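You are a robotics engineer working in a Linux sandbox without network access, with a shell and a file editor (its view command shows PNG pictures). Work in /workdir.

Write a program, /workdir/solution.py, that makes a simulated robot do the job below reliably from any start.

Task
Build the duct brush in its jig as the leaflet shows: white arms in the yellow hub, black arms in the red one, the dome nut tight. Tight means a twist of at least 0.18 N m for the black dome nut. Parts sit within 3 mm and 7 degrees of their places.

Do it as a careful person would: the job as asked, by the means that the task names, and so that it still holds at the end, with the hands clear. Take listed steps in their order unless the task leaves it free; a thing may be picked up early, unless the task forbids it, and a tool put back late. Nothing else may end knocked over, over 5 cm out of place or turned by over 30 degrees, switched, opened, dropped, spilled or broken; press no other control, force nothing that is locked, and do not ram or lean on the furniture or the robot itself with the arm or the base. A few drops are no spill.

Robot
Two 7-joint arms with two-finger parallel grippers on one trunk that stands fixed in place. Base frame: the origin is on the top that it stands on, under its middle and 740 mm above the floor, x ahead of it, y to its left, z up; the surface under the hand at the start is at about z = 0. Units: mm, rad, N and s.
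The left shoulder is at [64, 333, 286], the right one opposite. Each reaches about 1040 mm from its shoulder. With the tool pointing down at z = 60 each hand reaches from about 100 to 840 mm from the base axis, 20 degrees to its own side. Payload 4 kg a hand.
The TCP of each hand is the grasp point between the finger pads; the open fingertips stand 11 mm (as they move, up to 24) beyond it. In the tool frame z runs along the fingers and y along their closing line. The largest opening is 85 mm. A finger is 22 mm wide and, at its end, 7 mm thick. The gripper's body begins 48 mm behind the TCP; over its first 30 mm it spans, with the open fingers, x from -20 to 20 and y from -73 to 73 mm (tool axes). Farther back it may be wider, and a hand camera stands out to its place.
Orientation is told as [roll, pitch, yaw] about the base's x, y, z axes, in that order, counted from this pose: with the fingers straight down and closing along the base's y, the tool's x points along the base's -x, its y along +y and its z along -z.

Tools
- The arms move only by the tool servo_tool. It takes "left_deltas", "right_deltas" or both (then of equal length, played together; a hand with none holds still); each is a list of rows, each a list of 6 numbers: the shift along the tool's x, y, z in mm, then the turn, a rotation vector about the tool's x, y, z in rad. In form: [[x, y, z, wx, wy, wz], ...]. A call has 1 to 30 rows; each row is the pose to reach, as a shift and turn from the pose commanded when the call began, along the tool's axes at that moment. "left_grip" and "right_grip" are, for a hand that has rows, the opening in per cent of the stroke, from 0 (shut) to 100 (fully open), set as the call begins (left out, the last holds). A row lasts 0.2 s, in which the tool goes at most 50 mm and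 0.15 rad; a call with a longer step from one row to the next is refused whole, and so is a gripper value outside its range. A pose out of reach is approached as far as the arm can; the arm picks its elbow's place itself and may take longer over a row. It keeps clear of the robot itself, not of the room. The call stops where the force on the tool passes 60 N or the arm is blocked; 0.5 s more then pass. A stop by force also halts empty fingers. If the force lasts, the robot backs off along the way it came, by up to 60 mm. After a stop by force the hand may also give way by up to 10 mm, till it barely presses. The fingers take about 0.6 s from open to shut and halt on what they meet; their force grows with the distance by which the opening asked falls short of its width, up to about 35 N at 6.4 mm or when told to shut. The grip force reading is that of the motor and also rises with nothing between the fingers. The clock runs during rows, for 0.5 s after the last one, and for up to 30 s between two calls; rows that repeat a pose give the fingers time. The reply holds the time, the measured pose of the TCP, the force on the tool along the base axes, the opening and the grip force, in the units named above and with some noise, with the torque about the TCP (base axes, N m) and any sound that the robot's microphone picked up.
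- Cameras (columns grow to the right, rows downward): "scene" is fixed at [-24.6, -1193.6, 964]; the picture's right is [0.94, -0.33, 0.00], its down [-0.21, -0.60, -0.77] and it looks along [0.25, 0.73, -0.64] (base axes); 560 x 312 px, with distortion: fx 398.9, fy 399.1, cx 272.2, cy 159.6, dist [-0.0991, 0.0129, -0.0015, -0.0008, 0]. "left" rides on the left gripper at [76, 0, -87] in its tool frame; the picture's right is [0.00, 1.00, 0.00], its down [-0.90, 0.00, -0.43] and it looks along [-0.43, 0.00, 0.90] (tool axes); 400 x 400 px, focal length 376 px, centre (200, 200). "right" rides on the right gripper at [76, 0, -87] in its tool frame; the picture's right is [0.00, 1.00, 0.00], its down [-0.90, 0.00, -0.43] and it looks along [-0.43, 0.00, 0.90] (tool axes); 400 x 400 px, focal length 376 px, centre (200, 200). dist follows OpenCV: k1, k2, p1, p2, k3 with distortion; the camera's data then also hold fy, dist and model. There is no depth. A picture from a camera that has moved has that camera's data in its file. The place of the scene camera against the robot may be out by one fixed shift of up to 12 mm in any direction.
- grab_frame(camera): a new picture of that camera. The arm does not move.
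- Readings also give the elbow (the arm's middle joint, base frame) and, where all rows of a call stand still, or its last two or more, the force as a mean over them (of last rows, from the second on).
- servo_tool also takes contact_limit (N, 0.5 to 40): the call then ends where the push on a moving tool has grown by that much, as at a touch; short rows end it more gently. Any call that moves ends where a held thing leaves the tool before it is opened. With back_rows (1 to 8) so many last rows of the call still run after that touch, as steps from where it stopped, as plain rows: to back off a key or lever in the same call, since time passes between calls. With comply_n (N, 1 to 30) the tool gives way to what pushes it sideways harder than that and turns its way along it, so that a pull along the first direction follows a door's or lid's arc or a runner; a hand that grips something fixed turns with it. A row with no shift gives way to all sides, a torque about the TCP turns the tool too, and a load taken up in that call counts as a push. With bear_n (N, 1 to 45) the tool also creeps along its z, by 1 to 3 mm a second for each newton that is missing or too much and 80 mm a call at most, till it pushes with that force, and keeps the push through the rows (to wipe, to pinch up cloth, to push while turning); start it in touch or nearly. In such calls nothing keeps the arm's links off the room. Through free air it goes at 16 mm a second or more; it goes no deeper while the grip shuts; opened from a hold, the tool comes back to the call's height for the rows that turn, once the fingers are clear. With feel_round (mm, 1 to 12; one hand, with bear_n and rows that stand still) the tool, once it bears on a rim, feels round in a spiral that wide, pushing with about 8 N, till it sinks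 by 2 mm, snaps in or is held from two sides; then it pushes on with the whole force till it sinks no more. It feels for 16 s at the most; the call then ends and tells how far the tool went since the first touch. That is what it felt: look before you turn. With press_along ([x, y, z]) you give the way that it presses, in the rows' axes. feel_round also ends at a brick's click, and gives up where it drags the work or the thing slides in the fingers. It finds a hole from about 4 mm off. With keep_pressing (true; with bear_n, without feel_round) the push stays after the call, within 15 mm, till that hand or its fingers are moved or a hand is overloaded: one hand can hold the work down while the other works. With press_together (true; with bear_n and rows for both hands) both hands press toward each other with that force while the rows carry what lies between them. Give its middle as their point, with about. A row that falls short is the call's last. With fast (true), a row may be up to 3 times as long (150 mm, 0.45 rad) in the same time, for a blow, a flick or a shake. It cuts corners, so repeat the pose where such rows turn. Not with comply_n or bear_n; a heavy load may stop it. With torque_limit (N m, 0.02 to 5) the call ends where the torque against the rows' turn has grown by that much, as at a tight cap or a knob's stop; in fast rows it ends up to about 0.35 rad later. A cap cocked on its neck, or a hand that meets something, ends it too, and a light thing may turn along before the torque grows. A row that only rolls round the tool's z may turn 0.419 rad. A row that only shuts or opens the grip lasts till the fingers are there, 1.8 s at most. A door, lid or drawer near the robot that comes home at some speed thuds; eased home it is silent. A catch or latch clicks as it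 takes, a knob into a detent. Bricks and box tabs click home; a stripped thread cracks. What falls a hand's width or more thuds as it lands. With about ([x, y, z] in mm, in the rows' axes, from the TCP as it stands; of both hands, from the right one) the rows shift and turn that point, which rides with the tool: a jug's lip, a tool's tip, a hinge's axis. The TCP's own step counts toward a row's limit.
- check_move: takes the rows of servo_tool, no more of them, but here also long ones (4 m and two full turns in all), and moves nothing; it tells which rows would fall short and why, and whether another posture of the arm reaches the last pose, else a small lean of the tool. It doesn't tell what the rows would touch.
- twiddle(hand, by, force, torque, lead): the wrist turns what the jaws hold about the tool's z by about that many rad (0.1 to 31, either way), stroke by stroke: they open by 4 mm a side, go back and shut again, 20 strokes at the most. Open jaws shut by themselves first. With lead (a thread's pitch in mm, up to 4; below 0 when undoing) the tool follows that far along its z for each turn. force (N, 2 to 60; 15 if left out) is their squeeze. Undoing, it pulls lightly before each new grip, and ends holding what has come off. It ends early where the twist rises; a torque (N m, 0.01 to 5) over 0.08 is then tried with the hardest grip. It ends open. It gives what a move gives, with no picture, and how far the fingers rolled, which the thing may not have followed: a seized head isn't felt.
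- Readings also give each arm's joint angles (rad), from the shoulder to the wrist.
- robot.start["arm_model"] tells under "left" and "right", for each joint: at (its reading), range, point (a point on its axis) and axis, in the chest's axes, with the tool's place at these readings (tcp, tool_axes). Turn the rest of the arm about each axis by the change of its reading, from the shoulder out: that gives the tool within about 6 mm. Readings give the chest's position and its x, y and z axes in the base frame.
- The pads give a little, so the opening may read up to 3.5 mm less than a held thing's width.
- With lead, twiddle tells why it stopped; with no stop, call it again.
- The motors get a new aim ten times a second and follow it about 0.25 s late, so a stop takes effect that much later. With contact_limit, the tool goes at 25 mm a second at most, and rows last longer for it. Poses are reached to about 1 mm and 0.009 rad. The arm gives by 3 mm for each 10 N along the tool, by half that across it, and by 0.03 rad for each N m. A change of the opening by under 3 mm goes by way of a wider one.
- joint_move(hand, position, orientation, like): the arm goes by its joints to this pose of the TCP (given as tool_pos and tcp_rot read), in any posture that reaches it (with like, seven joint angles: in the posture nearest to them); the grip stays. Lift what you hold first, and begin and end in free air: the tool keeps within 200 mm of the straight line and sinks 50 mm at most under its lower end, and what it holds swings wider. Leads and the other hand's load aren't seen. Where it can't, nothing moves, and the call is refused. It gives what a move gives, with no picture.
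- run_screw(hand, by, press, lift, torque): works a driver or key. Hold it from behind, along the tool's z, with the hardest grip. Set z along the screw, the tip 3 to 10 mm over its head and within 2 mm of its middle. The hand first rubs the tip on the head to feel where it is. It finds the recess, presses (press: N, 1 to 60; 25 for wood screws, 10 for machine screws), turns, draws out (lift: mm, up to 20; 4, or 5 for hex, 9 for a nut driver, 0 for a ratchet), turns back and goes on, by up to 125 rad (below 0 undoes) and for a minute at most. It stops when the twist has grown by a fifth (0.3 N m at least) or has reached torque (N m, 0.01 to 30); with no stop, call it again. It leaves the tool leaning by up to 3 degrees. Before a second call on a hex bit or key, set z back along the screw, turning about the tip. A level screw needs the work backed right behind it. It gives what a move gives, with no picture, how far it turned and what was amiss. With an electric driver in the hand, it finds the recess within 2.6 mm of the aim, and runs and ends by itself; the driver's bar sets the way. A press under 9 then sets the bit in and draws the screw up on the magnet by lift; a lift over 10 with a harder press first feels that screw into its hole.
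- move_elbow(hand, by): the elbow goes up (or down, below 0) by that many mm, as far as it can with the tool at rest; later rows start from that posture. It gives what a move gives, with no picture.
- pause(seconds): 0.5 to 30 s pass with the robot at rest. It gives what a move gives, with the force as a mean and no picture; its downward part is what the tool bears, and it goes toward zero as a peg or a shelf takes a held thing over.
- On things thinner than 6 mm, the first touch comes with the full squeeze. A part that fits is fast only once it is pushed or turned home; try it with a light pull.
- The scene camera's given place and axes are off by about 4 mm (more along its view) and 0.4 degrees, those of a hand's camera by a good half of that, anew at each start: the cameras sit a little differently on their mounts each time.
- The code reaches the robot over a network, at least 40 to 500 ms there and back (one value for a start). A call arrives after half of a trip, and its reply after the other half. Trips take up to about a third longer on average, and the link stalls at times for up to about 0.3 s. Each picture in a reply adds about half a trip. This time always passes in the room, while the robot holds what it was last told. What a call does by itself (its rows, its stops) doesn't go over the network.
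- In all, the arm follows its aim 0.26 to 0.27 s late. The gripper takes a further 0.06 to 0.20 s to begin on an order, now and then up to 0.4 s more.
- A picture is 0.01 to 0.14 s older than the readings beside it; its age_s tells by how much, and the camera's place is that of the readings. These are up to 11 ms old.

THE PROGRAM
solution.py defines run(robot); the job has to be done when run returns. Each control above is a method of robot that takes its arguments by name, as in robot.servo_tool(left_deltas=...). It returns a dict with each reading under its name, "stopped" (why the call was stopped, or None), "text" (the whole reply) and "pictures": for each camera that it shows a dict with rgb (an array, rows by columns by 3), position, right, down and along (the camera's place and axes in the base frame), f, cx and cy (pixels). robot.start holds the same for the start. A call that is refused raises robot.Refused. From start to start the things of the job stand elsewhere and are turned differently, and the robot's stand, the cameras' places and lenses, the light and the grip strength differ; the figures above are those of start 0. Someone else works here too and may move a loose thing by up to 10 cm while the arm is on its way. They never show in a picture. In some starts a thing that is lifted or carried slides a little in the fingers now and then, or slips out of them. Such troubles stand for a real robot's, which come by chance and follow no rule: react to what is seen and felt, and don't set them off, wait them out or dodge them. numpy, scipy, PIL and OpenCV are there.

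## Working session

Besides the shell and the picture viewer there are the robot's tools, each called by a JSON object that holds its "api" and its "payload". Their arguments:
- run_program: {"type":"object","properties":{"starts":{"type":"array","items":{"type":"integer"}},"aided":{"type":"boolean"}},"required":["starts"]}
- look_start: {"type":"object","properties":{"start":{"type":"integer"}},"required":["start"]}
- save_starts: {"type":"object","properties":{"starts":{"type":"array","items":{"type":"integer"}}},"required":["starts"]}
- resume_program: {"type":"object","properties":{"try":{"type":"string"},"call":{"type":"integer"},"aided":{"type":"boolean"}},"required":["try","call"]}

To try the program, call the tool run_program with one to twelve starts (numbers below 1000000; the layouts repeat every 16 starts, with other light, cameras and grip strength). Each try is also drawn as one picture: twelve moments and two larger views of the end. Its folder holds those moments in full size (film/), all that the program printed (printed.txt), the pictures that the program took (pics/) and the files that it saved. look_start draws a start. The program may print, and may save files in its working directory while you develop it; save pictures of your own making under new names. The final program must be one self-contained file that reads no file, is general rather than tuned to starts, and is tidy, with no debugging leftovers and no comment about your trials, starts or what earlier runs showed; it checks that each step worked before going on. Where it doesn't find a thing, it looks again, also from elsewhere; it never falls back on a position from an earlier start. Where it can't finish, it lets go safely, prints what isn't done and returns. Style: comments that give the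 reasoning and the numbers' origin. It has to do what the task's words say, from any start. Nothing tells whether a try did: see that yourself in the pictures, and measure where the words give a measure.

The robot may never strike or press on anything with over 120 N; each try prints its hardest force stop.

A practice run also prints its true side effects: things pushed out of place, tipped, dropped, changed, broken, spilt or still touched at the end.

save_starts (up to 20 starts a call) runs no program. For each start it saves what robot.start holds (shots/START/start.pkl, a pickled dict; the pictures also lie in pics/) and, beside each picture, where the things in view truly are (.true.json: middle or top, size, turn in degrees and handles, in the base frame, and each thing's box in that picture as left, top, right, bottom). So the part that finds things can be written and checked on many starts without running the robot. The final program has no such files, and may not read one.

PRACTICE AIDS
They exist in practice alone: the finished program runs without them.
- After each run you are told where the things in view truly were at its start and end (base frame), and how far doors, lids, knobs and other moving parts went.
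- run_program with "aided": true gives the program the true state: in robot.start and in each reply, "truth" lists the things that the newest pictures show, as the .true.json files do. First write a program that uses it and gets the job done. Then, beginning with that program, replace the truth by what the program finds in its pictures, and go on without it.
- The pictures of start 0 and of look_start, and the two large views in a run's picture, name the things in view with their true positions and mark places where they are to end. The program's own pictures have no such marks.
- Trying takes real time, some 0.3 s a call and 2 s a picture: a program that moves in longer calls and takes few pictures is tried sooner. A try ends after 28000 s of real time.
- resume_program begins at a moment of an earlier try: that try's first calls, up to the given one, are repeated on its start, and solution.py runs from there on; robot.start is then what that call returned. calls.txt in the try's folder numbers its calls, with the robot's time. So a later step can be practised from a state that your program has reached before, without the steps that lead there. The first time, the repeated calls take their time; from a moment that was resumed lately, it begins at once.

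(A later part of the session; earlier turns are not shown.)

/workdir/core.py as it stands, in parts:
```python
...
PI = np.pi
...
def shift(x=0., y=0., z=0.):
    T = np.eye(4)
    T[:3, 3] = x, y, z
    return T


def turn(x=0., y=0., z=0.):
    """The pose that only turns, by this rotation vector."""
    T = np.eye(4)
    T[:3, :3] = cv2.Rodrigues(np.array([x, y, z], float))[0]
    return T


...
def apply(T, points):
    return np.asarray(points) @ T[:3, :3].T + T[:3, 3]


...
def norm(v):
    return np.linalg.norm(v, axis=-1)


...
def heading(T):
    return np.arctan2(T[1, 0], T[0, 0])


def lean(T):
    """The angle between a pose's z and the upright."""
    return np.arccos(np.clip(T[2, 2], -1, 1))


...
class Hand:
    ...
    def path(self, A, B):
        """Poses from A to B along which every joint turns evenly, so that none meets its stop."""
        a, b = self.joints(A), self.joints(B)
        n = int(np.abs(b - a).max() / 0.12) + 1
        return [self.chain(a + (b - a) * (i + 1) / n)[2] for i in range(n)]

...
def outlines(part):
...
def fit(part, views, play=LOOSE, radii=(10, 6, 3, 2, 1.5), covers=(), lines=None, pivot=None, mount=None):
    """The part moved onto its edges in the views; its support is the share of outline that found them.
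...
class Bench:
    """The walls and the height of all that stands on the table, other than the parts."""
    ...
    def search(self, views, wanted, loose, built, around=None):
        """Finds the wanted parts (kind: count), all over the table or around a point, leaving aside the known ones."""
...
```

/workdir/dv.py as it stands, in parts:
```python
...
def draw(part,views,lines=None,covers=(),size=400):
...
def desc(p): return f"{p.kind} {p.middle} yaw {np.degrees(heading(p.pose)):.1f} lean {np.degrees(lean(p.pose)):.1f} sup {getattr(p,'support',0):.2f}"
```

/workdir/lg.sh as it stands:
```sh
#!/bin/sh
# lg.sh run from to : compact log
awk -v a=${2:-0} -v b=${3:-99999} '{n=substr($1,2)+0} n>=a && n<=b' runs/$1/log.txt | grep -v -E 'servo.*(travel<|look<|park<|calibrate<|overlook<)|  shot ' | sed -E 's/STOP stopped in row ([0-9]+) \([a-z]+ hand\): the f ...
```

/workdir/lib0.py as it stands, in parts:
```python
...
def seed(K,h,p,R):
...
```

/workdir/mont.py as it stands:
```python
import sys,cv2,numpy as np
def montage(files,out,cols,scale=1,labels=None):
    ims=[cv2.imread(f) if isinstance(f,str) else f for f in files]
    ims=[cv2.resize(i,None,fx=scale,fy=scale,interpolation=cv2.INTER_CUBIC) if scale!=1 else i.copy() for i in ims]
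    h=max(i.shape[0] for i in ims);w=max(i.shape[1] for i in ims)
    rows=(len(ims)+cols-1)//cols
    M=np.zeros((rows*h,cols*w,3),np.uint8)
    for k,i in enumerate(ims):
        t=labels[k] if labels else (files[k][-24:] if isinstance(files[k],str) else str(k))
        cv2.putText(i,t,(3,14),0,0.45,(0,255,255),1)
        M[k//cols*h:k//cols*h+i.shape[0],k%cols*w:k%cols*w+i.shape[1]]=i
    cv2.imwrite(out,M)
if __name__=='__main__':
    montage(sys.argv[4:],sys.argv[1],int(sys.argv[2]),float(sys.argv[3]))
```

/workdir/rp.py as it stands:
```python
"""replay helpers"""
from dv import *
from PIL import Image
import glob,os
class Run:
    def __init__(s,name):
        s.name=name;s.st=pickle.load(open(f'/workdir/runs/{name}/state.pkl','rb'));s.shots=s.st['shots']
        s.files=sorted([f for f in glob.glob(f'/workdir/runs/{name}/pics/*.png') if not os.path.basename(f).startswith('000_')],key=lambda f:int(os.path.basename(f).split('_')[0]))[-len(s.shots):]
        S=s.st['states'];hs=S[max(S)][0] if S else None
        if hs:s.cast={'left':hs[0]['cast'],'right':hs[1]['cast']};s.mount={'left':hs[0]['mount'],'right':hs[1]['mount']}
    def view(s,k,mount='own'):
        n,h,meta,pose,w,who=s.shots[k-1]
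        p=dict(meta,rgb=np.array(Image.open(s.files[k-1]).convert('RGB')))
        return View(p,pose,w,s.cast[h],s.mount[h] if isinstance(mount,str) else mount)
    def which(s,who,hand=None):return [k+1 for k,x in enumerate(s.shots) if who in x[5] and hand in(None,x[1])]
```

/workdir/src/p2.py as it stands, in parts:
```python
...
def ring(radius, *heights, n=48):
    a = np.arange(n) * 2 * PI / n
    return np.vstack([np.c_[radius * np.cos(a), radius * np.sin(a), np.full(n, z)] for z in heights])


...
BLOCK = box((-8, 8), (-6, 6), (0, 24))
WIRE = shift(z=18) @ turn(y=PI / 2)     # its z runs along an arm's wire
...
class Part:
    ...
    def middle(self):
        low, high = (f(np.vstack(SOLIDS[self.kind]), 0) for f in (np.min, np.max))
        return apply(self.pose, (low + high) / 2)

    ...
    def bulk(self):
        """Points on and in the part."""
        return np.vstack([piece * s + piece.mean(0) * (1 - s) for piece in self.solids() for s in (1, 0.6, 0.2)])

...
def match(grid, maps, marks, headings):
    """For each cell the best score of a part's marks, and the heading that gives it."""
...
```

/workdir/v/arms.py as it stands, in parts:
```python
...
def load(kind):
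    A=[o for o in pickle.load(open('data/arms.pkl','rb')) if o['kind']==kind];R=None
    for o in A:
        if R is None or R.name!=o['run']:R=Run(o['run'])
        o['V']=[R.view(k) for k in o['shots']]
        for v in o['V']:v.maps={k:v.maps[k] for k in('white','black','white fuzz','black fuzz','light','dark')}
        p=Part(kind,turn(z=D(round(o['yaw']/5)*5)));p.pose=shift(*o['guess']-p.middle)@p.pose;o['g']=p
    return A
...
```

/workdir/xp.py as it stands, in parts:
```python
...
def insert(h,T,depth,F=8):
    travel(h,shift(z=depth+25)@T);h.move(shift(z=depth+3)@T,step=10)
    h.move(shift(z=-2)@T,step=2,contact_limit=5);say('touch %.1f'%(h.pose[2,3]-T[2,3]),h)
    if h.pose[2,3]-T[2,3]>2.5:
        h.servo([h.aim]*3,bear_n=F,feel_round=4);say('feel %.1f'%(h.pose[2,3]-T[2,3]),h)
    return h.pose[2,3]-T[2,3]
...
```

```bash
cd /workdir && W=190 ./lg.sh 021_start37 1456 1590 | grep -v -E "look<|check " | head -70; echo; W=190 ./lg.sh 021_start32 405 430
```

```text
[1456 4084] servo l 4 [428.4 -49.1 72.5] F [-0.7 0. 0.4] w 24.0 pick
[1456 4084] HAND OVER
[1463 4104] fit check_offer<hand_over black [ 296.2 -207.1 106.9] yaw 2.8 lean 52.6 sup 0.54 moved [1. 0.8 2.9] | TRUE yaw 3.0 tilt 126 d [-2.8 1.9 -4.1]
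[1463 4104] fit check_offer<hand_over black [ 298.1 -205.1 108.1] yaw 0.7 lean 53.3 sup 0.31 moved [ 1.3 -0.6 0.5] | TRUE yaw 3.0 tilt 126 d [-0.9 3.9 -2.9]
[1463 4104] fit check_offer<hand_over black [ 301.2 -205. 104. ] yaw 9.7 lean 51.5 sup 0.32 moved [6.5 6.3 3.8] | TRUE yaw 3.0 tilt 126 d [ 2.2 4. -7. ]
[1463 4104] fit check_offer<hand_over black [ 300.2 -202.1 110.2] yaw -23.9 lean 52.0 sup 0.28 moved [ 0.5 -0.8 -0.3] | TRUE yaw 3.0 tilt 126 d [ 1.2 6.9 -0.8]
[1463 4104] fit check_offer<hand_over black [ 295.2 -216.4 96.2] yaw 18.9 lean 51.5 sup 0.30 moved [-0.2 -2. 0.2] | TRUE yaw 3.0 tilt 126 d [ -3.8 -7.4 -14.8]
[1464 4107] servo r 5 [ 277.3 -260.7 162.8] F [-0.3 -0.5 0. ] w 30.4 {'contact_limit': 5} hand_over
[1464 4107] close_on right black cost 0.0 slack 0.65 tilt 53
[1465 4110] servo r 9 [ 266.4 -226.8 135.3] F [ 0.6 0.1 -0.1] w 30.4 {'contact_limit': 5} close_on<hand_over
[1466 4111] servo r 1 [ 266.3 -226.9 135.3] F [ 0.3 -1.4 1.1] w 12.3 {'right_grip': 0.0} grip<close_on<hand_over
[1467 4112] servo l 1 [ 319.8 -200. 109.9] F [-0.1 0.2 0.5] w 40.0 {'left_grip': 47.1} grip<let_go<hand_over
[1468 4115] servo l 8 [ 340.1 -154.1 159. ] F [ 0.4 0.6 -0.4] w 40.0 let_go<hand_over
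[1473 4129] fit check_hold<line_up black [332. 209.5 164.8] yaw 125.1 lean 0.2 sup 0.00 moved [0. 0. 0.] | TRUE yaw 125.0 tilt 177 d [ 1. -0.5 -4.2]
[1473 4129] fit check_hold<line_up black [334. 206.7 164.8] yaw 125.1 lean 0.2 sup 0.01 moved [-0. 0.1 0. ] | TRUE yaw 125.0 tilt 177 d [ 3. -3.3 -4.2]
[1473 4129] fit check_hold<line_up black [330. 212.3 164.8] yaw 125.1 lean 0.2 sup 0.00 moved [0. 0. 0.] | TRUE yaw 125.0 tilt 177 d [-1. 2.3 -4.2]
[1473 4129] TROUBLE the black arm does not sit in the fingers as it should check_hold<line_up
[1477 4143] servo r 10 [246.1 340.5 44.4] F [ 0.4 -0.1 1. ] w 12.2 {'contact_limit': 4} TOUCH put_down<recover
[1478 4144] servo r 1 [246. 340.4 44.3] F [-0.3 0.3 -0.1] w 27.7 {'right_grip': 32.9} grip<let_go<put_down
[1479 4146] servo r 5 [245.5 340.4 90. ] F [-0.6 -0.3 0.5] w 27.7 let_go<put_down<recover
[1489 4173] search {'black': 1} ['black[275. 360.]0.63']
[1489 4173] measure black [277.1 360.5 24.5] yaw 31.0 lean 0.0 sup 0.50 moved [2.3 0.1 0.8] | TRUE yaw 30.0 tilt 168 d [-2.9 -0.5 -3.5]
[1491 4180] servo r 21 [243. 340.8 93.9] F [-0.7 0.6 -0.5] w 30.5 {'right_grip': 35.3} drive<reach_for<pick
[1492 4180] fit reach_for<pick black [276.4 360. 24.5] yaw 31.3 lean 0.0 sup 0.50 moved [-0.7 -0.5 -0. ] | TRUE yaw 30.0 tilt 168 d [-3.6 -1. -3.5]
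[1492 4180] close_on right black cost 0.0 slack 0.30 tilt 0
[1493 4183] servo r 10 [243.4 339.6 49.4] F [ 0.4 -0.8 0. ] w 30.5 {'contact_limit': 5} close_on<reach_for<pick
[1494 4184] servo r 1 [243.4 339.7 49.4] F [-0.3 0.6 0.1] w 11.9 {'right_grip': 0.0} grip<close_on<reach_for
[1495 4186] servo r 4 [243.2 339.7 74.3] F [-0.6 0. 0.8] w 11.9 pick
[1498 4190] fit check_hold<line_up black [373.9 142.9 164. ] yaw 5.2 lean 0.2 sup 0.00 moved [-0.1 -0. 0. ] | TRUE yaw 5.0 tilt 172 d [-4.1 -0.1 2. ]
[1498 4190] fit check_hold<line_up black [370.4 142.6 164. ] yaw 5.2 lean 0.2 sup 0.02 moved [-0. -0. 0.] | TRUE yaw 5.0 tilt 172 d [-7.6 -0.4 2. ]
[1498 4190] fit check_hold<line_up black [377.7 143.3 163.9] yaw 5.2 lean 0.2 sup 0.48 moved [ 0.3 0.1 -0. ] | TRUE yaw 5.0 tilt 172 d [-0.3 0.3 1.9]
[1498 4190] fit follow<line_up red [379.2 145.2 89. ] yaw -24.9 lean 0.0 sup 0.73 moved [0.5 2.5 0. ] | TRUE yaw 35.0 tilt 0 d [ 0.2 1.2 -1. ]
[1499 4192] servo r 8 [411.9 148.4 140. ] F [-0.4 -0.2 0.6] w 11.9 line_up
[1500 4194] servo r 7 [411.5 147.7 126. ] F [-0.8 -1. 1.1] w 11.9 {'contact_limit': 6} TOUCH seat
[1501 4212] servo r 3 [412.2 147.3 124.9] F [-2. 1.2 6.5] w 11.9 {'bear_n': 8, 'feel_round': 4} press<seat
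[1502 4213] servo r 1 [412.3 147.3 124.8] F [ 0.3 -0.6 6.7] w 11.9 seat
[1503 4214] servo r 3 [411.7 147. 125.5] F [-1.5 0.2 1.9] w 11.9 {'contact_limit': 6} TOUCH seat
[1504 4232] servo r 3 [410.2 149.3 125. ] F [ 0.4 -0.3 7.2] w 11.9 {'bear_n': 8, 'feel_round': 5} press<seat
[1505 4233] servo r 1 [409.9 148.9 125.2] F [2.4 0.1 5.2] w 11.9 seat
[1506 4234] servo r 4 [409.9 148.5 125.3] F [-0.2 0.3 2.1] w 11.9 {'contact_limit': 6} TOUCH seat
[1507 4251] servo r 3 [411.6 150.8 124.3] F [ -7.4 -10.1 10.1] w 11.9 {'bear_n': 8, 'feel_round': 6} press<seat
[1508 4252] servo r 1 [411.6 151. 124.4] F [-6.5 -7.8 7.2] w 11.9 seat
[1509 4254] servo r 3 [411.3 150. 124.9] F [-1.2 -2.3 2.8] w 11.9 {'contact_limit': 6} TOUCH seat
[1510 4271] servo r 3 [412.1 149.7 124.2] F [-4.8 -1.6 7.7] w 11.9 {'bear_n': 8, 'feel_round': 7} press<seat
[1511 4272] servo r 1 [412.3 149.7 124.2] F [-5.2 -2.1 8.1] w 11.9 seat
[1512 4273] servo r 3 [411.6 149.1 124.9] F [-0.8 -0.4 1.7] w 11.9 {'contact_limit': 6} TOUCH seat
[1513 4291] servo r 3 [410.2 150.2 124.7] F [ 3. -3.7 4.9] w 11.9 {'bear_n': 8, 'feel_round': 8} press<seat
[1514 4292] servo r 1 [410. 149.9 124.9] F [ 4.2 -2.4 4.2] w 11.9 seat
[1515 4293] servo r 3 [410.4 149.3 124.6] F [-0.2 -1.7 1.5] w 11.9 {'contact_limit': 6} TOUCH seat
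[1515 4293] seated [-1.2 1.2 6. ] turn 1.2
[1516 4294] servo r 1 [410.1 149.9 124.5] F [ 0.3 -0.5 0. ] w 21.1 {'right_grip': 24.7} grip<let_go
[1517 4296] servo r 4 [410.4 150.1 155.2] F [ 0.3 0.6 -0.6] w 21.1 let_go
[1521 4303] fit follow<inspect red [379.1 145.3 89. ] yaw -21.9 lean 0.0 sup 0.85 moved [-0.2 0.2 0. ] | TRUE yaw 38.0 tilt 0 d [ 0.1 1.3 -1. ]
[1521 4303] fit inspect black [450.9 155.1 97.3] yaw 7.9 lean 0.1 sup 1.00 moved [-2.4 -0.8 3.6] | TRUE yaw 8.0 tilt 172 d [-2.1 0.1 -1.7]
[1525 4310] fit follow<inspect red [379.1 145.3 89. ] yaw -21.5 lean 0.0 sup 0.85 moved [ 0.1 -0. 0. ] | TRUE yaw 38.0 tilt 0 d [ 0.1 1.3 -1. ]
[1525 4310] fit inspect black [451.4 156.3 100.7] yaw 7.8 lean 0.3 sup 0.79 moved [-2. -0. 7.] | TRUE yaw 8.0 tilt 172 d [-1.6 1.3 1.7]
[1525 4310] TROUBLE the black arm does not sit in its place inspect
[1531 4329] measure black [452.6 155. 100.8] yaw 8.3 lean 0.0 sup 0.58 moved [ 1.2 -1.3 0. ] | TRUE yaw 8.0 tilt 172 d [-0.4 0. 1.8]
[1532 4334] servo l 15 [414. 149.5 169.8] F [ 0.4 -1.2 -0.7] w 30.9 {'left_grip': 35.3} drive<reach_for<pick
[1533 4334] fit reach_for<pick black [451.7 154.3 100.8] yaw 7.9 lean 0.0 sup 0.60 moved [-0.9 -0.7 0. ] | TRUE yaw 8.0 tilt 172 d [-1.3 -0.7 1.8]
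[1533 4334] close_on left black cost 0.0 slack 0.51 tilt 0
[1534 4337] servo l 9 [412.6 149.9 124.8] F [-0.5 -0.1 -0.1] w 30.9 {'contact_limit': 5} close_on<reach_for<pick
[1535 4338] servo l 1 [412.6 149.9 125. ] F [ 1.1 -0.3 0.4] w 12.5 {'left_grip': 0.0} grip<close_on<reach_for
[1536 4340] servo l 4 [412.4 148.8 150.5] F [ 1. 0. -0.3] w 12.5 pick
[1539 4348] fit check_hold<line_up black [382.4 146.2 164.8] yaw -171.6 lean 0.2 sup 1.00 moved [-1.6 -0.3 -0.3] | TRUE yaw -171.0 tilt 172 d [ 0.4 -0.8 0.8]
[1539 4348] fit check_hold<line_up black [387.7 147. 165.1] yaw -171.6 lean 0.2 sup 0.11 moved [0.2 0. 0. ] | TRUE yaw -171.0 tilt 172 d [ 5.7 -0. 1.1]
[1539 4348] fit check_hold<line_up black [381.9 146.1 165.3] yaw -171.6 lean 0.2 sup 1.00 moved [1.4 0.2 0.2] | TRUE yaw -171.0 tilt 172 d [-0.1 -0.9 1.3]
[1539 4348] fit follow<line_up red [378.9 143. 89. ] yaw -22.5 lean 0.0 sup 0.95 moved [-0.3 -2.3 -0. ] | TRUE yaw 38.0 tilt 0 d [-0.1 -1. -1. ]
[1540 4351] servo l 8 [344.7 137.7 139. ] F [-0.6 -0.1 -0.5] w 12.5 line_up
[1541 4353] servo l 7 [345.3 138.3 125.1] F [0.4 0.8 1.5] w 12.4 {'contact_limit': 6} TOUCH seat

[406 735] measure yellow [ 252. -106.4 61.5] yaw -36.5 lean 1.7 sup 0.28 moved [-1.5 1.4 0.6] | TRUE yaw -167.0 tilt 0 d [-1. 0.6 0.5]
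[415 747] measure yellow [ 252. -106.2 61.3] yaw -36.3 lean 1.7 sup 0.30 moved [-2.6 2.1 0.3] | TRUE yaw -167.0 tilt 0 d [-1. 0.8 0.3]
[424 758] measure yellow [ 252.2 -106.3 61.4] yaw -37.0 lean 1.6 sup 0.32 moved [-1.8 2.5 0.4] | TRUE yaw -167.0 tilt 0 d [-0.8 0.7 0.4]
[424 758] TROUBLE the work is not where it was find_work<review_arms
```

```bash
cd /workdir && W=190 ./lg.sh 021_start37 1431 1456 | grep -v -E "look<|check " | head -20; echo; W=190 ./lg.sh 021_start32 372 404 | grep -E "fit|seated|STEP"; W=190 ./lg.sh 021_start32 424 440 | grep -E "fit|seated|STEP"
```

```text
[1431 4002] TROUBLE the left hand was stopped: stopped in row 8 (left hand): the held thing left the tool; the commanded pose is now the measured one drive<travel<hand_over
[1432 4004] servo l 1 [399.3 -7.3 166.9] F [-0.7 0.8 -0.5] w 32.8 {'left_grip': 38.8} grip<recover
[1438 4028] search {'black': 1} ['black[440. -40.]0.73']
[1443 4046] search {'black': 1} ['black[427. -44.]0.64']
[1443 4046] measure black [429. -38.2 5.7] yaw -147.8 lean 87.9 sup 0.35 moved [ 2.1 5.8 -9. ] | TRUE yaw -142.0 tilt 90 d [ -7. -1.2 -22.3]
[1447 4058] search {'black': 1} ['black[428. -39.]0.73']
[1447 4058] measure black [434.1 -37.2 23.7] yaw -144.0 lean 89.9 sup 0.58 moved [6.1 1.7 8.9] | TRUE yaw -142.0 tilt 90 d [-1.9 -0.2 -4.3]
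[1451 4072] search {'black': 1} ['black[432. -44.]0.77']
[1451 4072] measure black [438.5 -42.2 23.5] yaw -138.1 lean 87.0 sup 0.48 moved [6.8 1.6 8.8] | TRUE yaw -142.0 tilt 90 d [ 2.5 -5.2 -4.5]
[1452 4078] servo l 18 [442.8 -38.8 89.7] F [-0.1 0.5 0.6] w 41.8 {'left_grip': 49.4} drive<reach_for<pick
[1453 4078] fit reach_for<pick black [439. -42.2 23.5] yaw -138.3 lean 87.0 sup 0.53 moved [ 0.4 -0.1 0. ] | TRUE yaw -142.0 tilt 90 d [ 3. -5.2 -4.5]
[1453 4078] close_on left black cost 1.0 slack 0.75 tilt 24
[1454 4081] servo l 10 [428.4 -48.7 46.9] F [ 0. -0.7 0.2] w 41.8 {'contact_limit': 5} close_on<reach_for<pick
[1455 4082] servo l 1 [428.5 -48.9 47.2] F [ 0.5 -0.2 0.3] w 24.0 {'left_grip': 0.0} grip<close_on<reach_for
[1456 4084] servo l 4 [428.4 -49.1 72.5] F [-0.7 0. 0.4] w 24.0 pick
[1456 4084] HAND OVER

[374 691] fit reach_for<pick white [519.6 340.3 15.9] yaw -29.9 lean 0.0 sup 0.71 moved [-0.1 0.4 0. ] | TRUE yaw -30.0 tilt 0 d [-1.4 0.3 0.9]
[380 703] fit check_hold<line_up white [ 250.8 -107.8 164.1] yaw -46.8 lean 0.3 sup 0.86 moved [ 0.6 -0.7 -0.2] | TRUE yaw -47.0 tilt 1 d [-0.2 0.2 0.1]
[380 703] fit check_hold<line_up white [ 247.8 -104.5 164.3] yaw -46.8 lean 0.2 sup 0.00 moved [0. 0. 0.] | TRUE yaw -47.0 tilt 1 d [-3.2 3.5 0.3]
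[380 703] fit check_hold<line_up white [ 251.2 -108.1 164.6] yaw -46.8 lean 0.3 sup 0.86 moved [-1.4 1.5 0.4] | TRUE yaw -47.0 tilt 1 d [ 0.2 -0.1 0.6]
[380 703] fit follow<line_up yellow [ 252.5 -107.3 60.9] yaw -46.7 lean 0.0 sup 0.75 moved [ 0.9 -0. 0. ] | TRUE yaw -167.0 tilt 0 d [-0.5 -0.3 -0.1]
[382 708] seated [ 0.7 -0.6 0.7] turn 0.0
[391 718] fit follow<inspect yellow [ 251.8 -107. 60.9] yaw -51.0 lean 0.0 sup 0.41 moved [-0.8 0.3 -0. ] | TRUE yaw -167.0 tilt 0 d [-1.2 -0. -0.1]
[391 718] fit inspect white [ 302.8 -161.4 65.6] yaw -46.6 lean 0.1 sup 0.85 moved [-1.1 0.5 -0. ] | TRUE yaw -47.0 tilt 0 d [-2.2 0.6 -0.4]
[391 718] STEP add ['red'] cpu 45
[397 724] fit follow<review_arms yellow [ 252.2 -106.1 60.9] yaw -42.1 lean 0.0 sup 0.34 moved [-0.4 1.2 -0. ] | TRUE yaw -167.0 tilt 0 d [-0.8 0.9 -0.1]
[433 777] fit follow<review_arms yellow [ 251.4 -107.1 60.9] yaw -47.1 lean 0.0 sup 0.51 moved [-2.6 1.6 -0. ] | TRUE yaw -167.0 tilt 0 d [-1.6 -0.1 -0.1]
[433 777] fit follow<inspect<review_arms yellow [ 251.3 -107.2 60.9] yaw -45.7 lean 0.0 sup 0.31 moved [-0.1 -0. -0. ] | TRUE yaw -167.0 tilt 0 d [-1.7 -0.2 -0.1]
[433 777] fit inspect<review_arms white [ 178.2 -123.3 65.3] yaw -167.1 lean 0.1 sup 0.93 moved [-0.1 0.5 -0.4] | TRUE yaw -167.0 tilt 0 d [-0.8 0.7 -0.7]
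[433 777] fit follow<inspect<review_arms yellow [ 251.3 -107.2 60.9] yaw -45.7 lean 0.0 sup 0.31 moved [-0.1 -0. -0. ] | TRUE yaw -167.0 tilt 0 d [-1.7 -0.2 -0.1]
[433 777] fit inspect<review_arms white [324.9 -90. 65. ] yaw 13.0 lean 0.1 sup 0.92 moved [ 0.4 0.4 -0.7] | TRUE yaw 13.0 tilt 0 d [-2.1 -0. -1. ]
[433 777] fit follow<inspect<review_arms yellow [ 251.3 -107.2 60.9] yaw -45.7 lean 0.0 sup 0.31 moved [-0.1 -0. -0. ] | TRUE yaw -167.0 tilt 0 d [-1.7 -0.2 -0.1]
[433 777] fit inspect<review_arms white [273.7 -35.1 65.5] yaw 73.1 lean 0.1 sup 0.94 moved [ 0.2 0.3 -0.2] | TRUE yaw 74.0 tilt 0 d [-0.3 -1.1 -0.5]
[433 777] fit follow<inspect<review_arms yellow [ 251.3 -107.2 60.9] yaw -45.7 lean 0.0 sup 0.31 moved [-0.1 -0. -0. ] | TRUE yaw -167.0 tilt 0 d [-1.7 -0.2 -0.1]
[433 777] fit inspect<review_arms white [200.2 -52.3 65.5] yaw 132.8 lean 0.1 sup 0.74 moved [-0.1 -0.1 -0.1] | TRUE yaw 132.0 tilt 0 d [-1.8 -1.3 -0.5]
[433 777] fit follow<inspect<review_arms yellow [ 251.3 -107.2 60.9] yaw -45.7 lean 0.0 sup 0.31 moved [-0.1 -0. -0. ] | TRUE yaw -167.0 tilt 0 d [-1.7 -0.2 -0.1]
[433 777] fit inspect<review_arms white [ 229.4 -178.6 65.3] yaw -107.2 lean 0.0 sup 0.95 moved [ 0. 0.2 -0.4] | TRUE yaw -107.0 tilt 0 d [-1.6 1.4 -0.7]
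[433 777] fit follow<inspect<review_arms yellow [ 251.3 -107.2 60.9] yaw -45.7 lean 0.0 sup 0.31 moved [-0.1 -0. -0. ] | TRUE yaw -167.0 tilt 0 d [-1.7 -0.2 -0.1]
[433 777] fit inspect<review_arms white [ 302.6 -161.7 65.4] yaw -47.1 lean 0.0 sup 0.88 moved [ 0.1 0.4 -0.3] | TRUE yaw -47.0 tilt 0 d [-2.4 0.3 -0.6]
```

```bash
cd /workdir && cat v/ms.py; cat dv.py | head -30; grep -h -E "  measure (white|black)" runs/0{17,19,20,21}*/log.txt | awk '{for(i=1;i<=NF;i++) if($i=="sup") s=$(i+1); for(i=1;i<=NF;i++) if($i=="tilt") t=$(i+1); k=($4) " " (t<20?"up":t<130?"side":"down") " " sprintf("%.1f", s); c[k]++} END{for(k in c) print k, c[k]}' | sort | tr '\n' ';'
```

```text
import re,sys,glob,numpy as np
np.set_printoptions(precision=1,suppress=True)
E=[]
for f in sorted(glob.glob(f'runs/{sys.argv[1]}*/log.txt')):
    seen=set()
    for l in open(f):
        m=re.search(r'\[(\d+) .*measure (\w+) \[(.*?)\] yaw (\S+) lean (\S+) sup (\S+) moved \[(.*?)\].*TRUE yaw (\S+) tilt (\d+) d \[(.*?)\]',l)
        if not m:continue
        d=np.array(m[10].split(),float);E.append((m[2],*d,float(m[6])))
        key=(m[2],tuple((np.array(m[3].split(),float)[:2]/20).round()))
        if (abs(d).max()>3.2 or abs(float(m[5])-int(m[9]))>5 or float(m[6])<.5) and key not in seen and abs(d).max()<25:
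            seen.add(key);print(f[5:-8],m[1],m[2],np.array(m[3].split(),float),'lean',m[5],m[9],'sup',m[6],d)
for k in sorted({e[0] for e in E}):
    a=np.array([e[1:] for e in E if e[0]==k]);a=a[abs(a[:,:3]).max(1)<25];print(k,len(a),'mean',a.mean(0),'sd',a.std(0))
import sys,pickle,time; sys.path.insert(0,'/workdir')
from core import *
from mont import montage
np.set_printoptions(precision=2,suppress=True,linewidth=200)
D=np.radians
def toolpose(rd,h):
    T=shift(*rd[h+'_tool_pos']);T[:3,:3]=Rotation.from_euler('xyz',rd[h+'_tcp_rot']).as_matrix();return T@DOWN
def survey(i):
    L,S,T=pickle.load(open(f'/workdir/data/survey{i}.pkl','rb'))
    cast={h:colour_cast([s[1] for s in S if s[0]==h]) for h in('left','right')}
    return [View(c,toolpose(rd,h),rd[h+'_gripper_width'],cast[h],shift()) for h,c,rd in S],T,cast
def mountT(m): return shift(*m[:3])@turn(*m[3:]/100)
def close(i,name):
    cast=survey(i)[2];M=pickle.load(open('/workdir/data/mounts.pkl','rb'))[i]
    return [View(c,toolpose(rd,h),rd[h+'_gripper_width'],cast[h],mountT(M[h])) for h,n,c,rd in pickle.load(open(f'/workdir/data/close{i}.pkl','rb'))[1] if n==name]
def kindof(n): return [k for k in('jig','arbor','yellow','red','white','nut','disc','black') if k in n.replace('cover','')][0]
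def show(im): return np.uint8(np.clip(im,0,1)*255).swapaxes(0,1)[::-1,::-1].copy()
def draw(part,views,lines=None,covers=(),size=400):
    out=[]
    for v in views:
        im=np.uint8(np.clip(v.rgb[...,::-1]*130,0,255));pts=[trace(v,part.pose,o,covers)[1] for o in (lines or outlines(part))];u=np.vstack(pts)
        c=(u.max(0)+u.min(0))/2 if len(u) else np.array([200,200]);r=max(50,np.ptp(u,axis=0).max()/2+15) if len(u) else 200;k=size/2/r
        im=cv2.warpAffine(im,np.array([[k,0,size/2-k*c[0]],[0,k,size/2-k*c[1]]]),(size,size),flags=cv2.INTER_CUBIC)
        for a in u:cv2.circle(im,tuple(np.round((a-c)*k+size/2).astype(int).tolist()),1,(255,0,255),-1)
        out.append(im)
    return out
def desc(p): return f"{p.kind} {p.middle} yaw {np.degrees(heading(p.pose)):.1f} lean {np.degrees(lean(p.pose)):.1f} sup {getattr(p,'support',0):.2f}"
black down 0.5 2;black down 0.6 3;black side 0.3 1;black side 0.5 2;black side 0.6 5;black side 0.7 7;black side 0.8 24;black side 0.9 8;black up 0.3 3;black up 0.5 16;black up 0.6 46;black up 0.7 151;black up 0.8 256;black up 0.9 4;white side 0.4 1;white side 0.7 3;white side 0.8 28;white side 0.9 18;white up 0.6 4;white up 0.7 52;white up 0.8 173;white up 0.9 48;
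```

```bash
cd /workdir && cat > v/armset.py <<'EOF'
import sys;sys.path.insert(0,'/workdir')
from rp import *
import re,random
random.seed(1);out=[]
for f in sorted(glob.glob('/workdir/runs/0[12]*_start*/log.txt')):
    name=f.split('/')[-2]
    if int(name[:3])<17: continue
    R=None;shots=[];seen={}
    for l in open(f):
        m=re.match(r'\[\d+ \d+\]\s+shot (\d+).* (\S+)$',l)
        if m and m[2].startswith('look<locate'): shots.append(int(m[1]))
        m=re.match(r'\[(\d+) \d+\]\s+measure (white|black) \[(.*?)\] yaw (\S+) lean (\S+) sup (\S+) moved \[(.*?)\]\s+\| TRUE yaw (\S+) tilt (\S+) d \[(.*?)\]',l)
        if not m: continue
        mid=np.array(m[3].split(),float);mv=np.array(m[7].split(),float);d=np.array(m[10].split(),float);tilt=float(m[9]);sup=float(m[6])
        if norm(d)>28: continue
        key=(m[2],tuple((mid-d).round(-1)));seen[key]=seen.get(key,0)+1
        if seen[key]>3 or not(tilt>20 or sup<0.62 or random.random()<0.12): continue
        try: R=R or Run(name); views=[R.view(k) for k in shots[-2:]]
        except Exception as e: continue
        b=Bench([np.array([64,333,286.]),np.array([64,-333,286.])]);b.__dict__.update(R.st['bench'])
        S=R.st['states'];st=S[max(c for c in S if c<=int(m[1]))]
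        g=b.search(views,{m[2]:1},[p for p in [Part(*p) for p in st[2]] if norm(p.middle-mid)>25],[Part(*p) for p in st[3]],mid)
        if not g or norm(g[0].middle[:2]-mid[:2])>25: print('skip',name,m[1],mid);continue
        out.append((name,int(m[1]),shots[-2:],m[2],g[0].pose,mid-d,float(m[8]),tilt,sup))
pickle.dump(out,open('/workdir/data/armset.pkl','wb'));print(len(out))
EOF
cat > v/armev.py <<'EOF'
import sys;sys.path.insert(0,'/workdir')
from rp import *
C=pickle.load(open('/workdir/data/armset.pkl','rb'));RS={};res=[]
for name,n,k,kind,pose,true,yaw,tilt,sup in C[int(sys.argv[1])::2]:
    R=RS.setdefault(name,None) or Run(name);RS[name]=R;views=[R.view(i) for i in k]
    ways=[shift()]+[turn(y=-0.24)@shift(z=7.5)@turn(x=a)@shift(z=-18) for a in(PI/2,-PI/2,PI)]
    F=[[fit(Part(kind,pose@shift(z=dz)@w),views,[20,20,20,0.06,0.3,0.3]) for dz in(0,8)] for w in ways]
    res.append((name,n,kind,true,yaw,tilt,[[(p.pose,p.support) for p in f] for f in F]))
pickle.dump(res,open(f'/workdir/data/armev{sys.argv[1]}.pkl','wb'))
EOF
export OMP_NUM_THREADS=1; python v/armset.py | tail -12; (python v/armev.py 0 & python v/armev.py 1; wait); cat > v/armres.py <<'EOF'
import sys;sys.path.insert(0,'/workdir')
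from dv import *
res=sum([pickle.load(open(f'/workdir/data/armev{i}.pkl','rb')) for i in(0,1)],[]);res.sort(key=lambda r:r[:2])
marg=[]
for name,n,kind,true,yaw,tilt,F in res:
    def err(p): return norm(Part(kind,p[0]).middle-true),abs(np.degrees(lean(p[0]))-tilt)
    old=max([f[0] for f in F[:3]],key=lambda p:p[1]);new=max([p for f in F for p in f],key=lambda p:p[1])
    bad=lambda p:err(p)[0]>4 or err(p)[1]>12
    if tilt<20: marg.append(max(p[1] for p in F[0])-max(p[1] for p in F[3]))
    if bad(old) or bad(new): print(name,n,kind,true,'tilt',tilt,'old %.1f %.0f %.2f'%(*err(old),old[1]),'new %.1f %.0f %.2f'%(*err(new),new[1]),np.array([[p[1] for p in f] for f in F]).ravel())
print(len(res),np.sort(marg)[:12])
EOF
python v/armres.py
```

```text
skip 017_start13 669 [ 199.3 -526.3   11.1]
skip 020_start1 887 [420.9  64.8  19.6]
skip 020_start10 812 [305.7  35.1  98.4]
skip 021_start37 1443 [429.  -38.2   5.7]
skip 021_start37 1451 [438.5 -42.2  23.5]
skip 021_start37 1531 [452.6 155.  100.8]
skip 021_start37 1568 [306.6 134.4 100.1]
209
017_start7 533 black [ 201. -178.   15.] tilt 0.0 old 13.5 1 0.50 new 16.2 8 0.56 [0.5  0.56 0.33 0.42 0.34 0.39 0.43 0.43]
020_start12 628 black [ 459. -347.   28.] tilt 71.0 old 3.0 16 0.66 new 3.0 16 0.66 [0.64 0.64 0.49 0.49 0.66 0.65 0.58 0.54]
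020_start12 633 black [ 459. -347.   28.] tilt 71.0 old 2.9 14 0.55 new 3.0 14 0.55 [0.52 0.26 0.49 0.35 0.55 0.55 0.55 0.45]
020_start12 640 black [ 459. -347.   28.] tilt 71.0 old 2.3 60 0.64 new 2.3 60 0.64 [0.64 0.63 0.53 0.4  0.62 0.63 0.47 0.34]
020_start4 813 white [261. -65.  16.] tilt 90.0 old 27.4 78 0.49 new 19.6 82 0.51 [0.49 0.42 0.4  0.4  0.43 0.41 0.46 0.51]
020_start4 819 white [261. -65.  16.] tilt 90.0 old 21.9 87 0.56 new 22.4 77 0.56 [0.56 0.53 0.41 0.46 0.38 0.43 0.55 0.56]
020_start7 945 black [ 398. -242.   28.] tilt 168.0 old 14.5 79 0.54 new 14.5 79 0.54 [0.52 0.43 0.49 0.4  0.54 0.4  0.43 0.23]
020_start7 949 black [ 398. -242.   28.] tilt 168.0 old 8.3 79 0.51 new 1.1 0 0.77 [0.5  0.5  0.5  0.48 0.51 0.45 0.77 0.26]
021_start32 520 black [ 167. -342.   24.] tilt 0.0 old 3.8 2 0.44 new 2.1 170 0.60 [0.44 0.55 0.44 0.52 0.32 0.52 0.6  0.59]
021_start34 1051 black [ 458. -321.   25.] tilt 90.0 old 6.0 1 0.56 new 6.0 1 0.57 [0.44 0.4  0.28 0.27 0.56 0.57 0.39 0.24]
021_start37 1447 black [436. -37.  28.] tilt 90.0 old 5.4 1 0.53 new 2.6 0 0.59 [0.4  0.3  0.35 0.3  0.53 0.59 0.47 0.27]
021_start37 1489 black [280. 361.  28.] tilt 168.0 old 4.6 168 0.50 new 5.5 156 0.65 [0.5  0.65 0.44 0.43 0.47 0.46 0.45 0.26]
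209 [-0.04  0.03  0.03  0.05  0.05  0.07  0.07  0.07  0.08  0.08  0.08  0.09]
```

```bash
cd /workdir && cat > v/armshow.py <<'EOF'
import sys;sys.path.insert(0,'/workdir')
from rp import *
C={(c[0],c[1]):c for c in pickle.load(open('/workdir/data/armset.pkl','rb'))}
res={(r[0],r[1]):r for i in(0,1) for r in pickle.load(open(f'/workdir/data/armev{i}.pkl','rb'))}
rows=[]
for key in [('021_start37',1489),('021_start32',520),('017_start7',533)]:
    name,n,k,kind,pose,true,yaw,tilt,sup=C[key];R=Run(name);views=[R.view(i) for i in k]
    F=res[key][-1]
    a=Part(kind,max(F[0],key=lambda p:p[1])[0])
    if tilt>100:
        T=turn(z=np.radians(yaw))@turn(y=-0.21)@turn(x=PI);b=Part(kind,T);b=Part(kind,shift(*true-b.middle)@T)
        f=fit(b,views,[20,20,20,0.06,0.3,0.3]);print(desc(b),desc(f),pose[:3,3],np.degrees(heading(pose)),b.pose[:3,3])
    else: b=Part(kind,max(F[3],key=lambda p:p[1])[0])
    rows.append(np.hstack(draw(a,views,size=330)+draw(b,views,size=330)))
cv2.imwrite('/workdir/v/o.png',np.vstack(rows))
EOF
python v/armshow.py
```

```text
black [280. 361.  28.] yaw 30.0 lean 168.0 sup 0.00 black [279.16 361.64  25.95] yaw 30.8 lean 170.4 sup 0.68 [241.6 341.5   9. ] 30.000000834826057 [244.3  340.39  34.3 ]
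```

View /workdir/v/o.png

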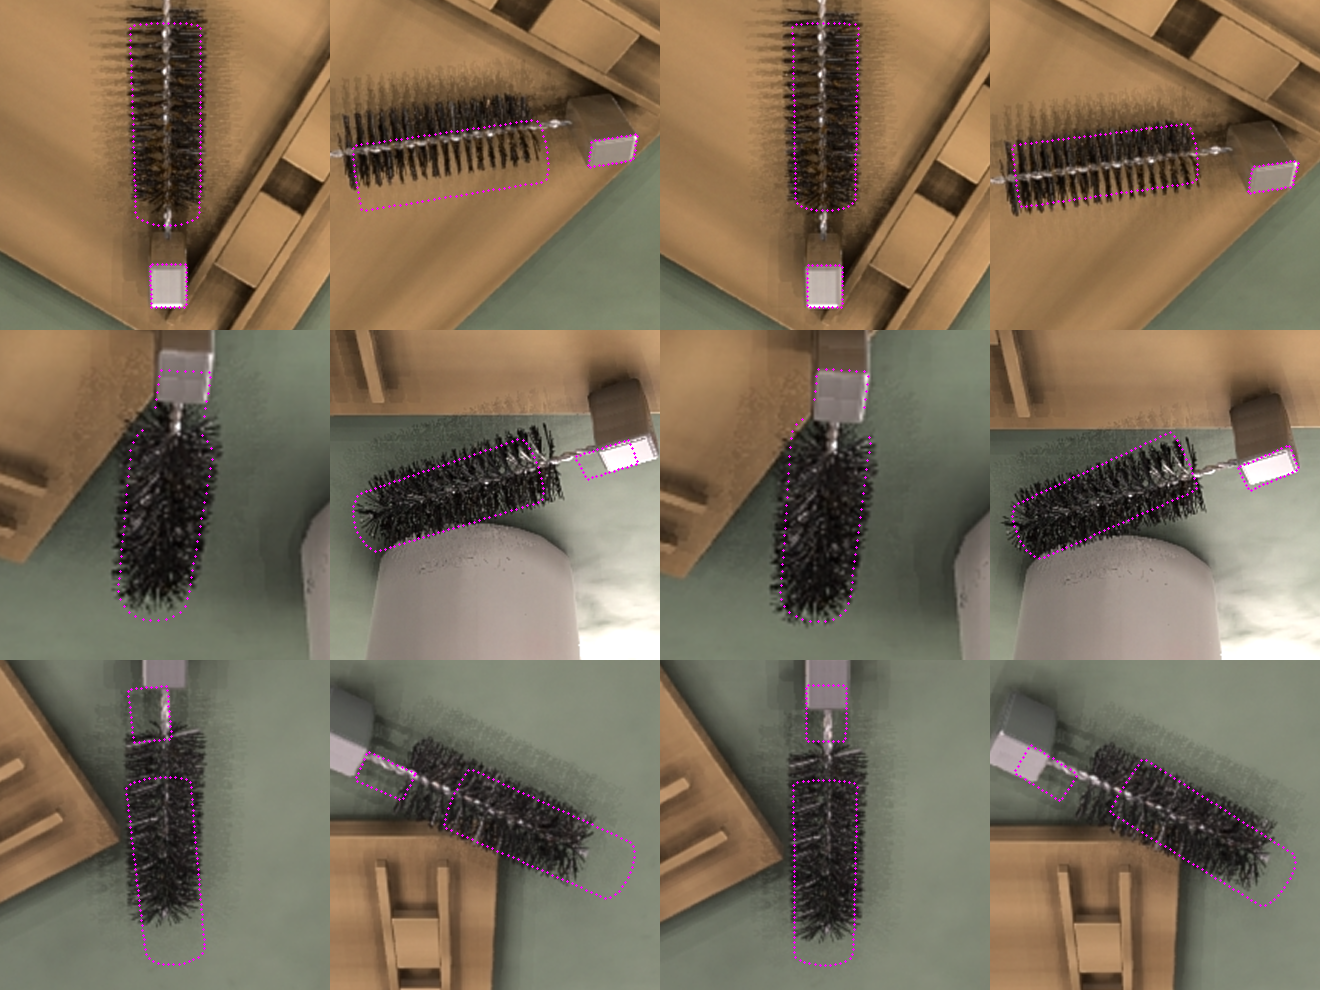

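```bash
cd /workdir && cat > v/armev.py <<'EOF'
import sys;sys.path.insert(0,'/workdir')
from rp import *
C=pickle.load(open('/workdir/data/armset.pkl','rb'));RS={};res=[]
for name,n,k,kind,pose,true,yaw,tilt,sup in C[int(sys.argv[1])::2]:
    R=RS.setdefault(name,None) or Run(name);RS[name]=R;views=[R.view(i) for i in k]
    ways=[shift()]+[shift(x=x)@turn(y=-0.24)@shift(z=7.5)@turn(x=a)@shift(z=-18) for x,a in((0,PI/2),(0,-PI/2),(6,PI))]
    F=[]
    for w in ways:
        f=[]
        for dx,dz in((0,0),(0,8),(-8,0),(8,0)):
            p=fit(Part(kind,pose@shift(x=dx,z=dz)@w),views,[20,20,20,0.06,0.3,0.3])
            wire=(apply(WIRE,ring(1.1,9,86 if kind=='black' else 20,n=8)),'white',False,[BLOCK])
            q=fit(p,views,[3,3,3,0.03,0.05,0.05],(4,2,1.5),lines=outlines(p)+[wire])
            f.append((p.pose,p.support,q.pose,q.support))
        F.append(f)
    res.append((name,n,kind,true,yaw,tilt,F))
pickle.dump(res,open(f'/workdir/data/armev{sys.argv[1]}.pkl','wb'))
EOF
export OMP_NUM_THREADS=1; time (python v/armev.py 0 & python v/armev.py 1; wait); cat > v/armres.py <<'EOF'
import sys;sys.path.insert(0,'/workdir')
from dv import *
res=sum([pickle.load(open(f'/workdir/data/armev{i}.pkl','rb')) for i in(0,1)],[]);res.sort(key=lambda r:r[:2])
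for lab,o in(('plain',0),('wire',2)):
  marg=[];nb=0;print(lab);E=[]
  for name,n,kind,true,yaw,tilt,F in res:
    F=[[(p[o],p[o+1]) for p in f] for f in F]
    def err(p): return norm(Part(kind,p[0]).middle-true),abs(np.degrees(lean(p[0]))-tilt)
    low=lambda p:Part(kind,p[0]).bulk()[:,2].min()
    A=[p for f in F for p in f if low(p)>-4]
    new=max(A,key=lambda p:p[1])
    bad=lambda p:err(p)[0]>4 or err(p)[1]>12
    if bad(new): print(' ',name,n,kind,true,'tilt',tilt,'new %.1f %.0f %.2f low %.0f'%(*err(new),new[1],low(new)),np.array([max(p[1] for p in f) for f in F]),'good %.2f'%max([p[1] for p in A if not bad(p)],default=0))
    else: marg.append(new[1]-max([p[1] for p in A if err(p)[1]>25 or err(p)[0]>5],default=0));E.append((kind=='black',new[1],err(new)[0]))
  E=np.array(E);print(len(res),np.sort(marg)[:15],np.percentile(marg,[25,50]),[(np.percentile(E[E[:,0]==b,1],[0,5,50]),E[E[:,0]==b,2].mean()) for b in(0,1)])
EOF
python v/armres.py
```

```text
plain
  020_start12 628 black [ 459. -347.   28.] tilt 71.0 new 3.0 16 0.66 low 13 [0.64 0.49 0.66 0.6 ] good 0.00
  020_start12 633 black [ 459. -347.   28.] tilt 71.0 new 2.1 88 0.63 low 2 [0.52 0.49 0.56 0.63] good 0.00
  020_start12 640 black [ 459. -347.   28.] tilt 71.0 new 2.3 60 0.64 low 2 [0.64 0.53 0.63 0.52] good 0.63
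  020_start4 813 white [261. -65.  16.] tilt 90.0 new 13.4 0 0.57 low 2 [0.49 0.4  0.57 0.56] good 0.00
  020_start4 819 white [261. -65.  16.] tilt 90.0 new 23.1 76 0.58 low 3 [0.56 0.46 0.44 0.58] good 0.00
  021_start34 1051 black [ 458. -321.   25.] tilt 90.0 new 6.0 1 0.57 low 9 [0.48 0.28 0.57 0.39] good 0.00
209 [0.03 0.03 0.03 0.05 0.06 0.06 0.07 0.08 0.08 0.08 0.08 0.08 0.09 0.09 0.09] [0.13 0.18] [(array([0.66, 0.7 , 0.82]), np.float64(1.6736463651973954)), (array([0.65, 0.69, 0.78]), np.float64(1.6898846351748205))]
wire
  017_start1 319 white [459. 300.  24.] tilt 0.0 new 5.5 88 0.69 low 15 [0.65 0.59 0.69 0.46] good 0.65
  020_start1 686 white [459. 300.  24.] tilt 0.0 new 5.3 89 0.68 low 15 [0.64 0.58 0.68 0.44] good 0.64
  020_start12 628 black [ 459. -347.   28.] tilt 71.0 new 1.8 16 0.66 low 13 [0.56 0.55 0.66 0.47] good 0.00
  020_start12 633 black [ 459. -347.   28.] tilt 71.0 new 3.4 12 0.62 low 9 [0.54 0.55 0.62 0.61] good 0.00
  020_start4 813 white [261. -65.  16.] tilt 90.0 new 13.4 0 0.53 low 2 [0.45 0.39 0.53 0.48] good 0.00
  020_start4 819 white [261. -65.  16.] tilt 90.0 new 23.0 76 0.55 low 4 [0.48 0.48 0.51 0.55] good 0.00
  021_start34 1051 black [ 458. -321.   25.] tilt 90.0 new 5.8 1 0.39 low 9 [0.32 0.2  0.39 0.27] good 0.00
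209 [0.02 0.03 0.05 0.05 0.05 0.06 0.06 0.06 0.07 0.07 0.07 0.07 0.07 0.08 0.08] [0.11 0.14] [(array([0.56, 0.64, 0.81]), np.float64(1.6470895262617018)), (array([0.53, 0.62, 0.7 ]), np.float64(1.5415754864500542))]
real	1m33.942s
user	3m3.610s
sys	0m0.596s
```

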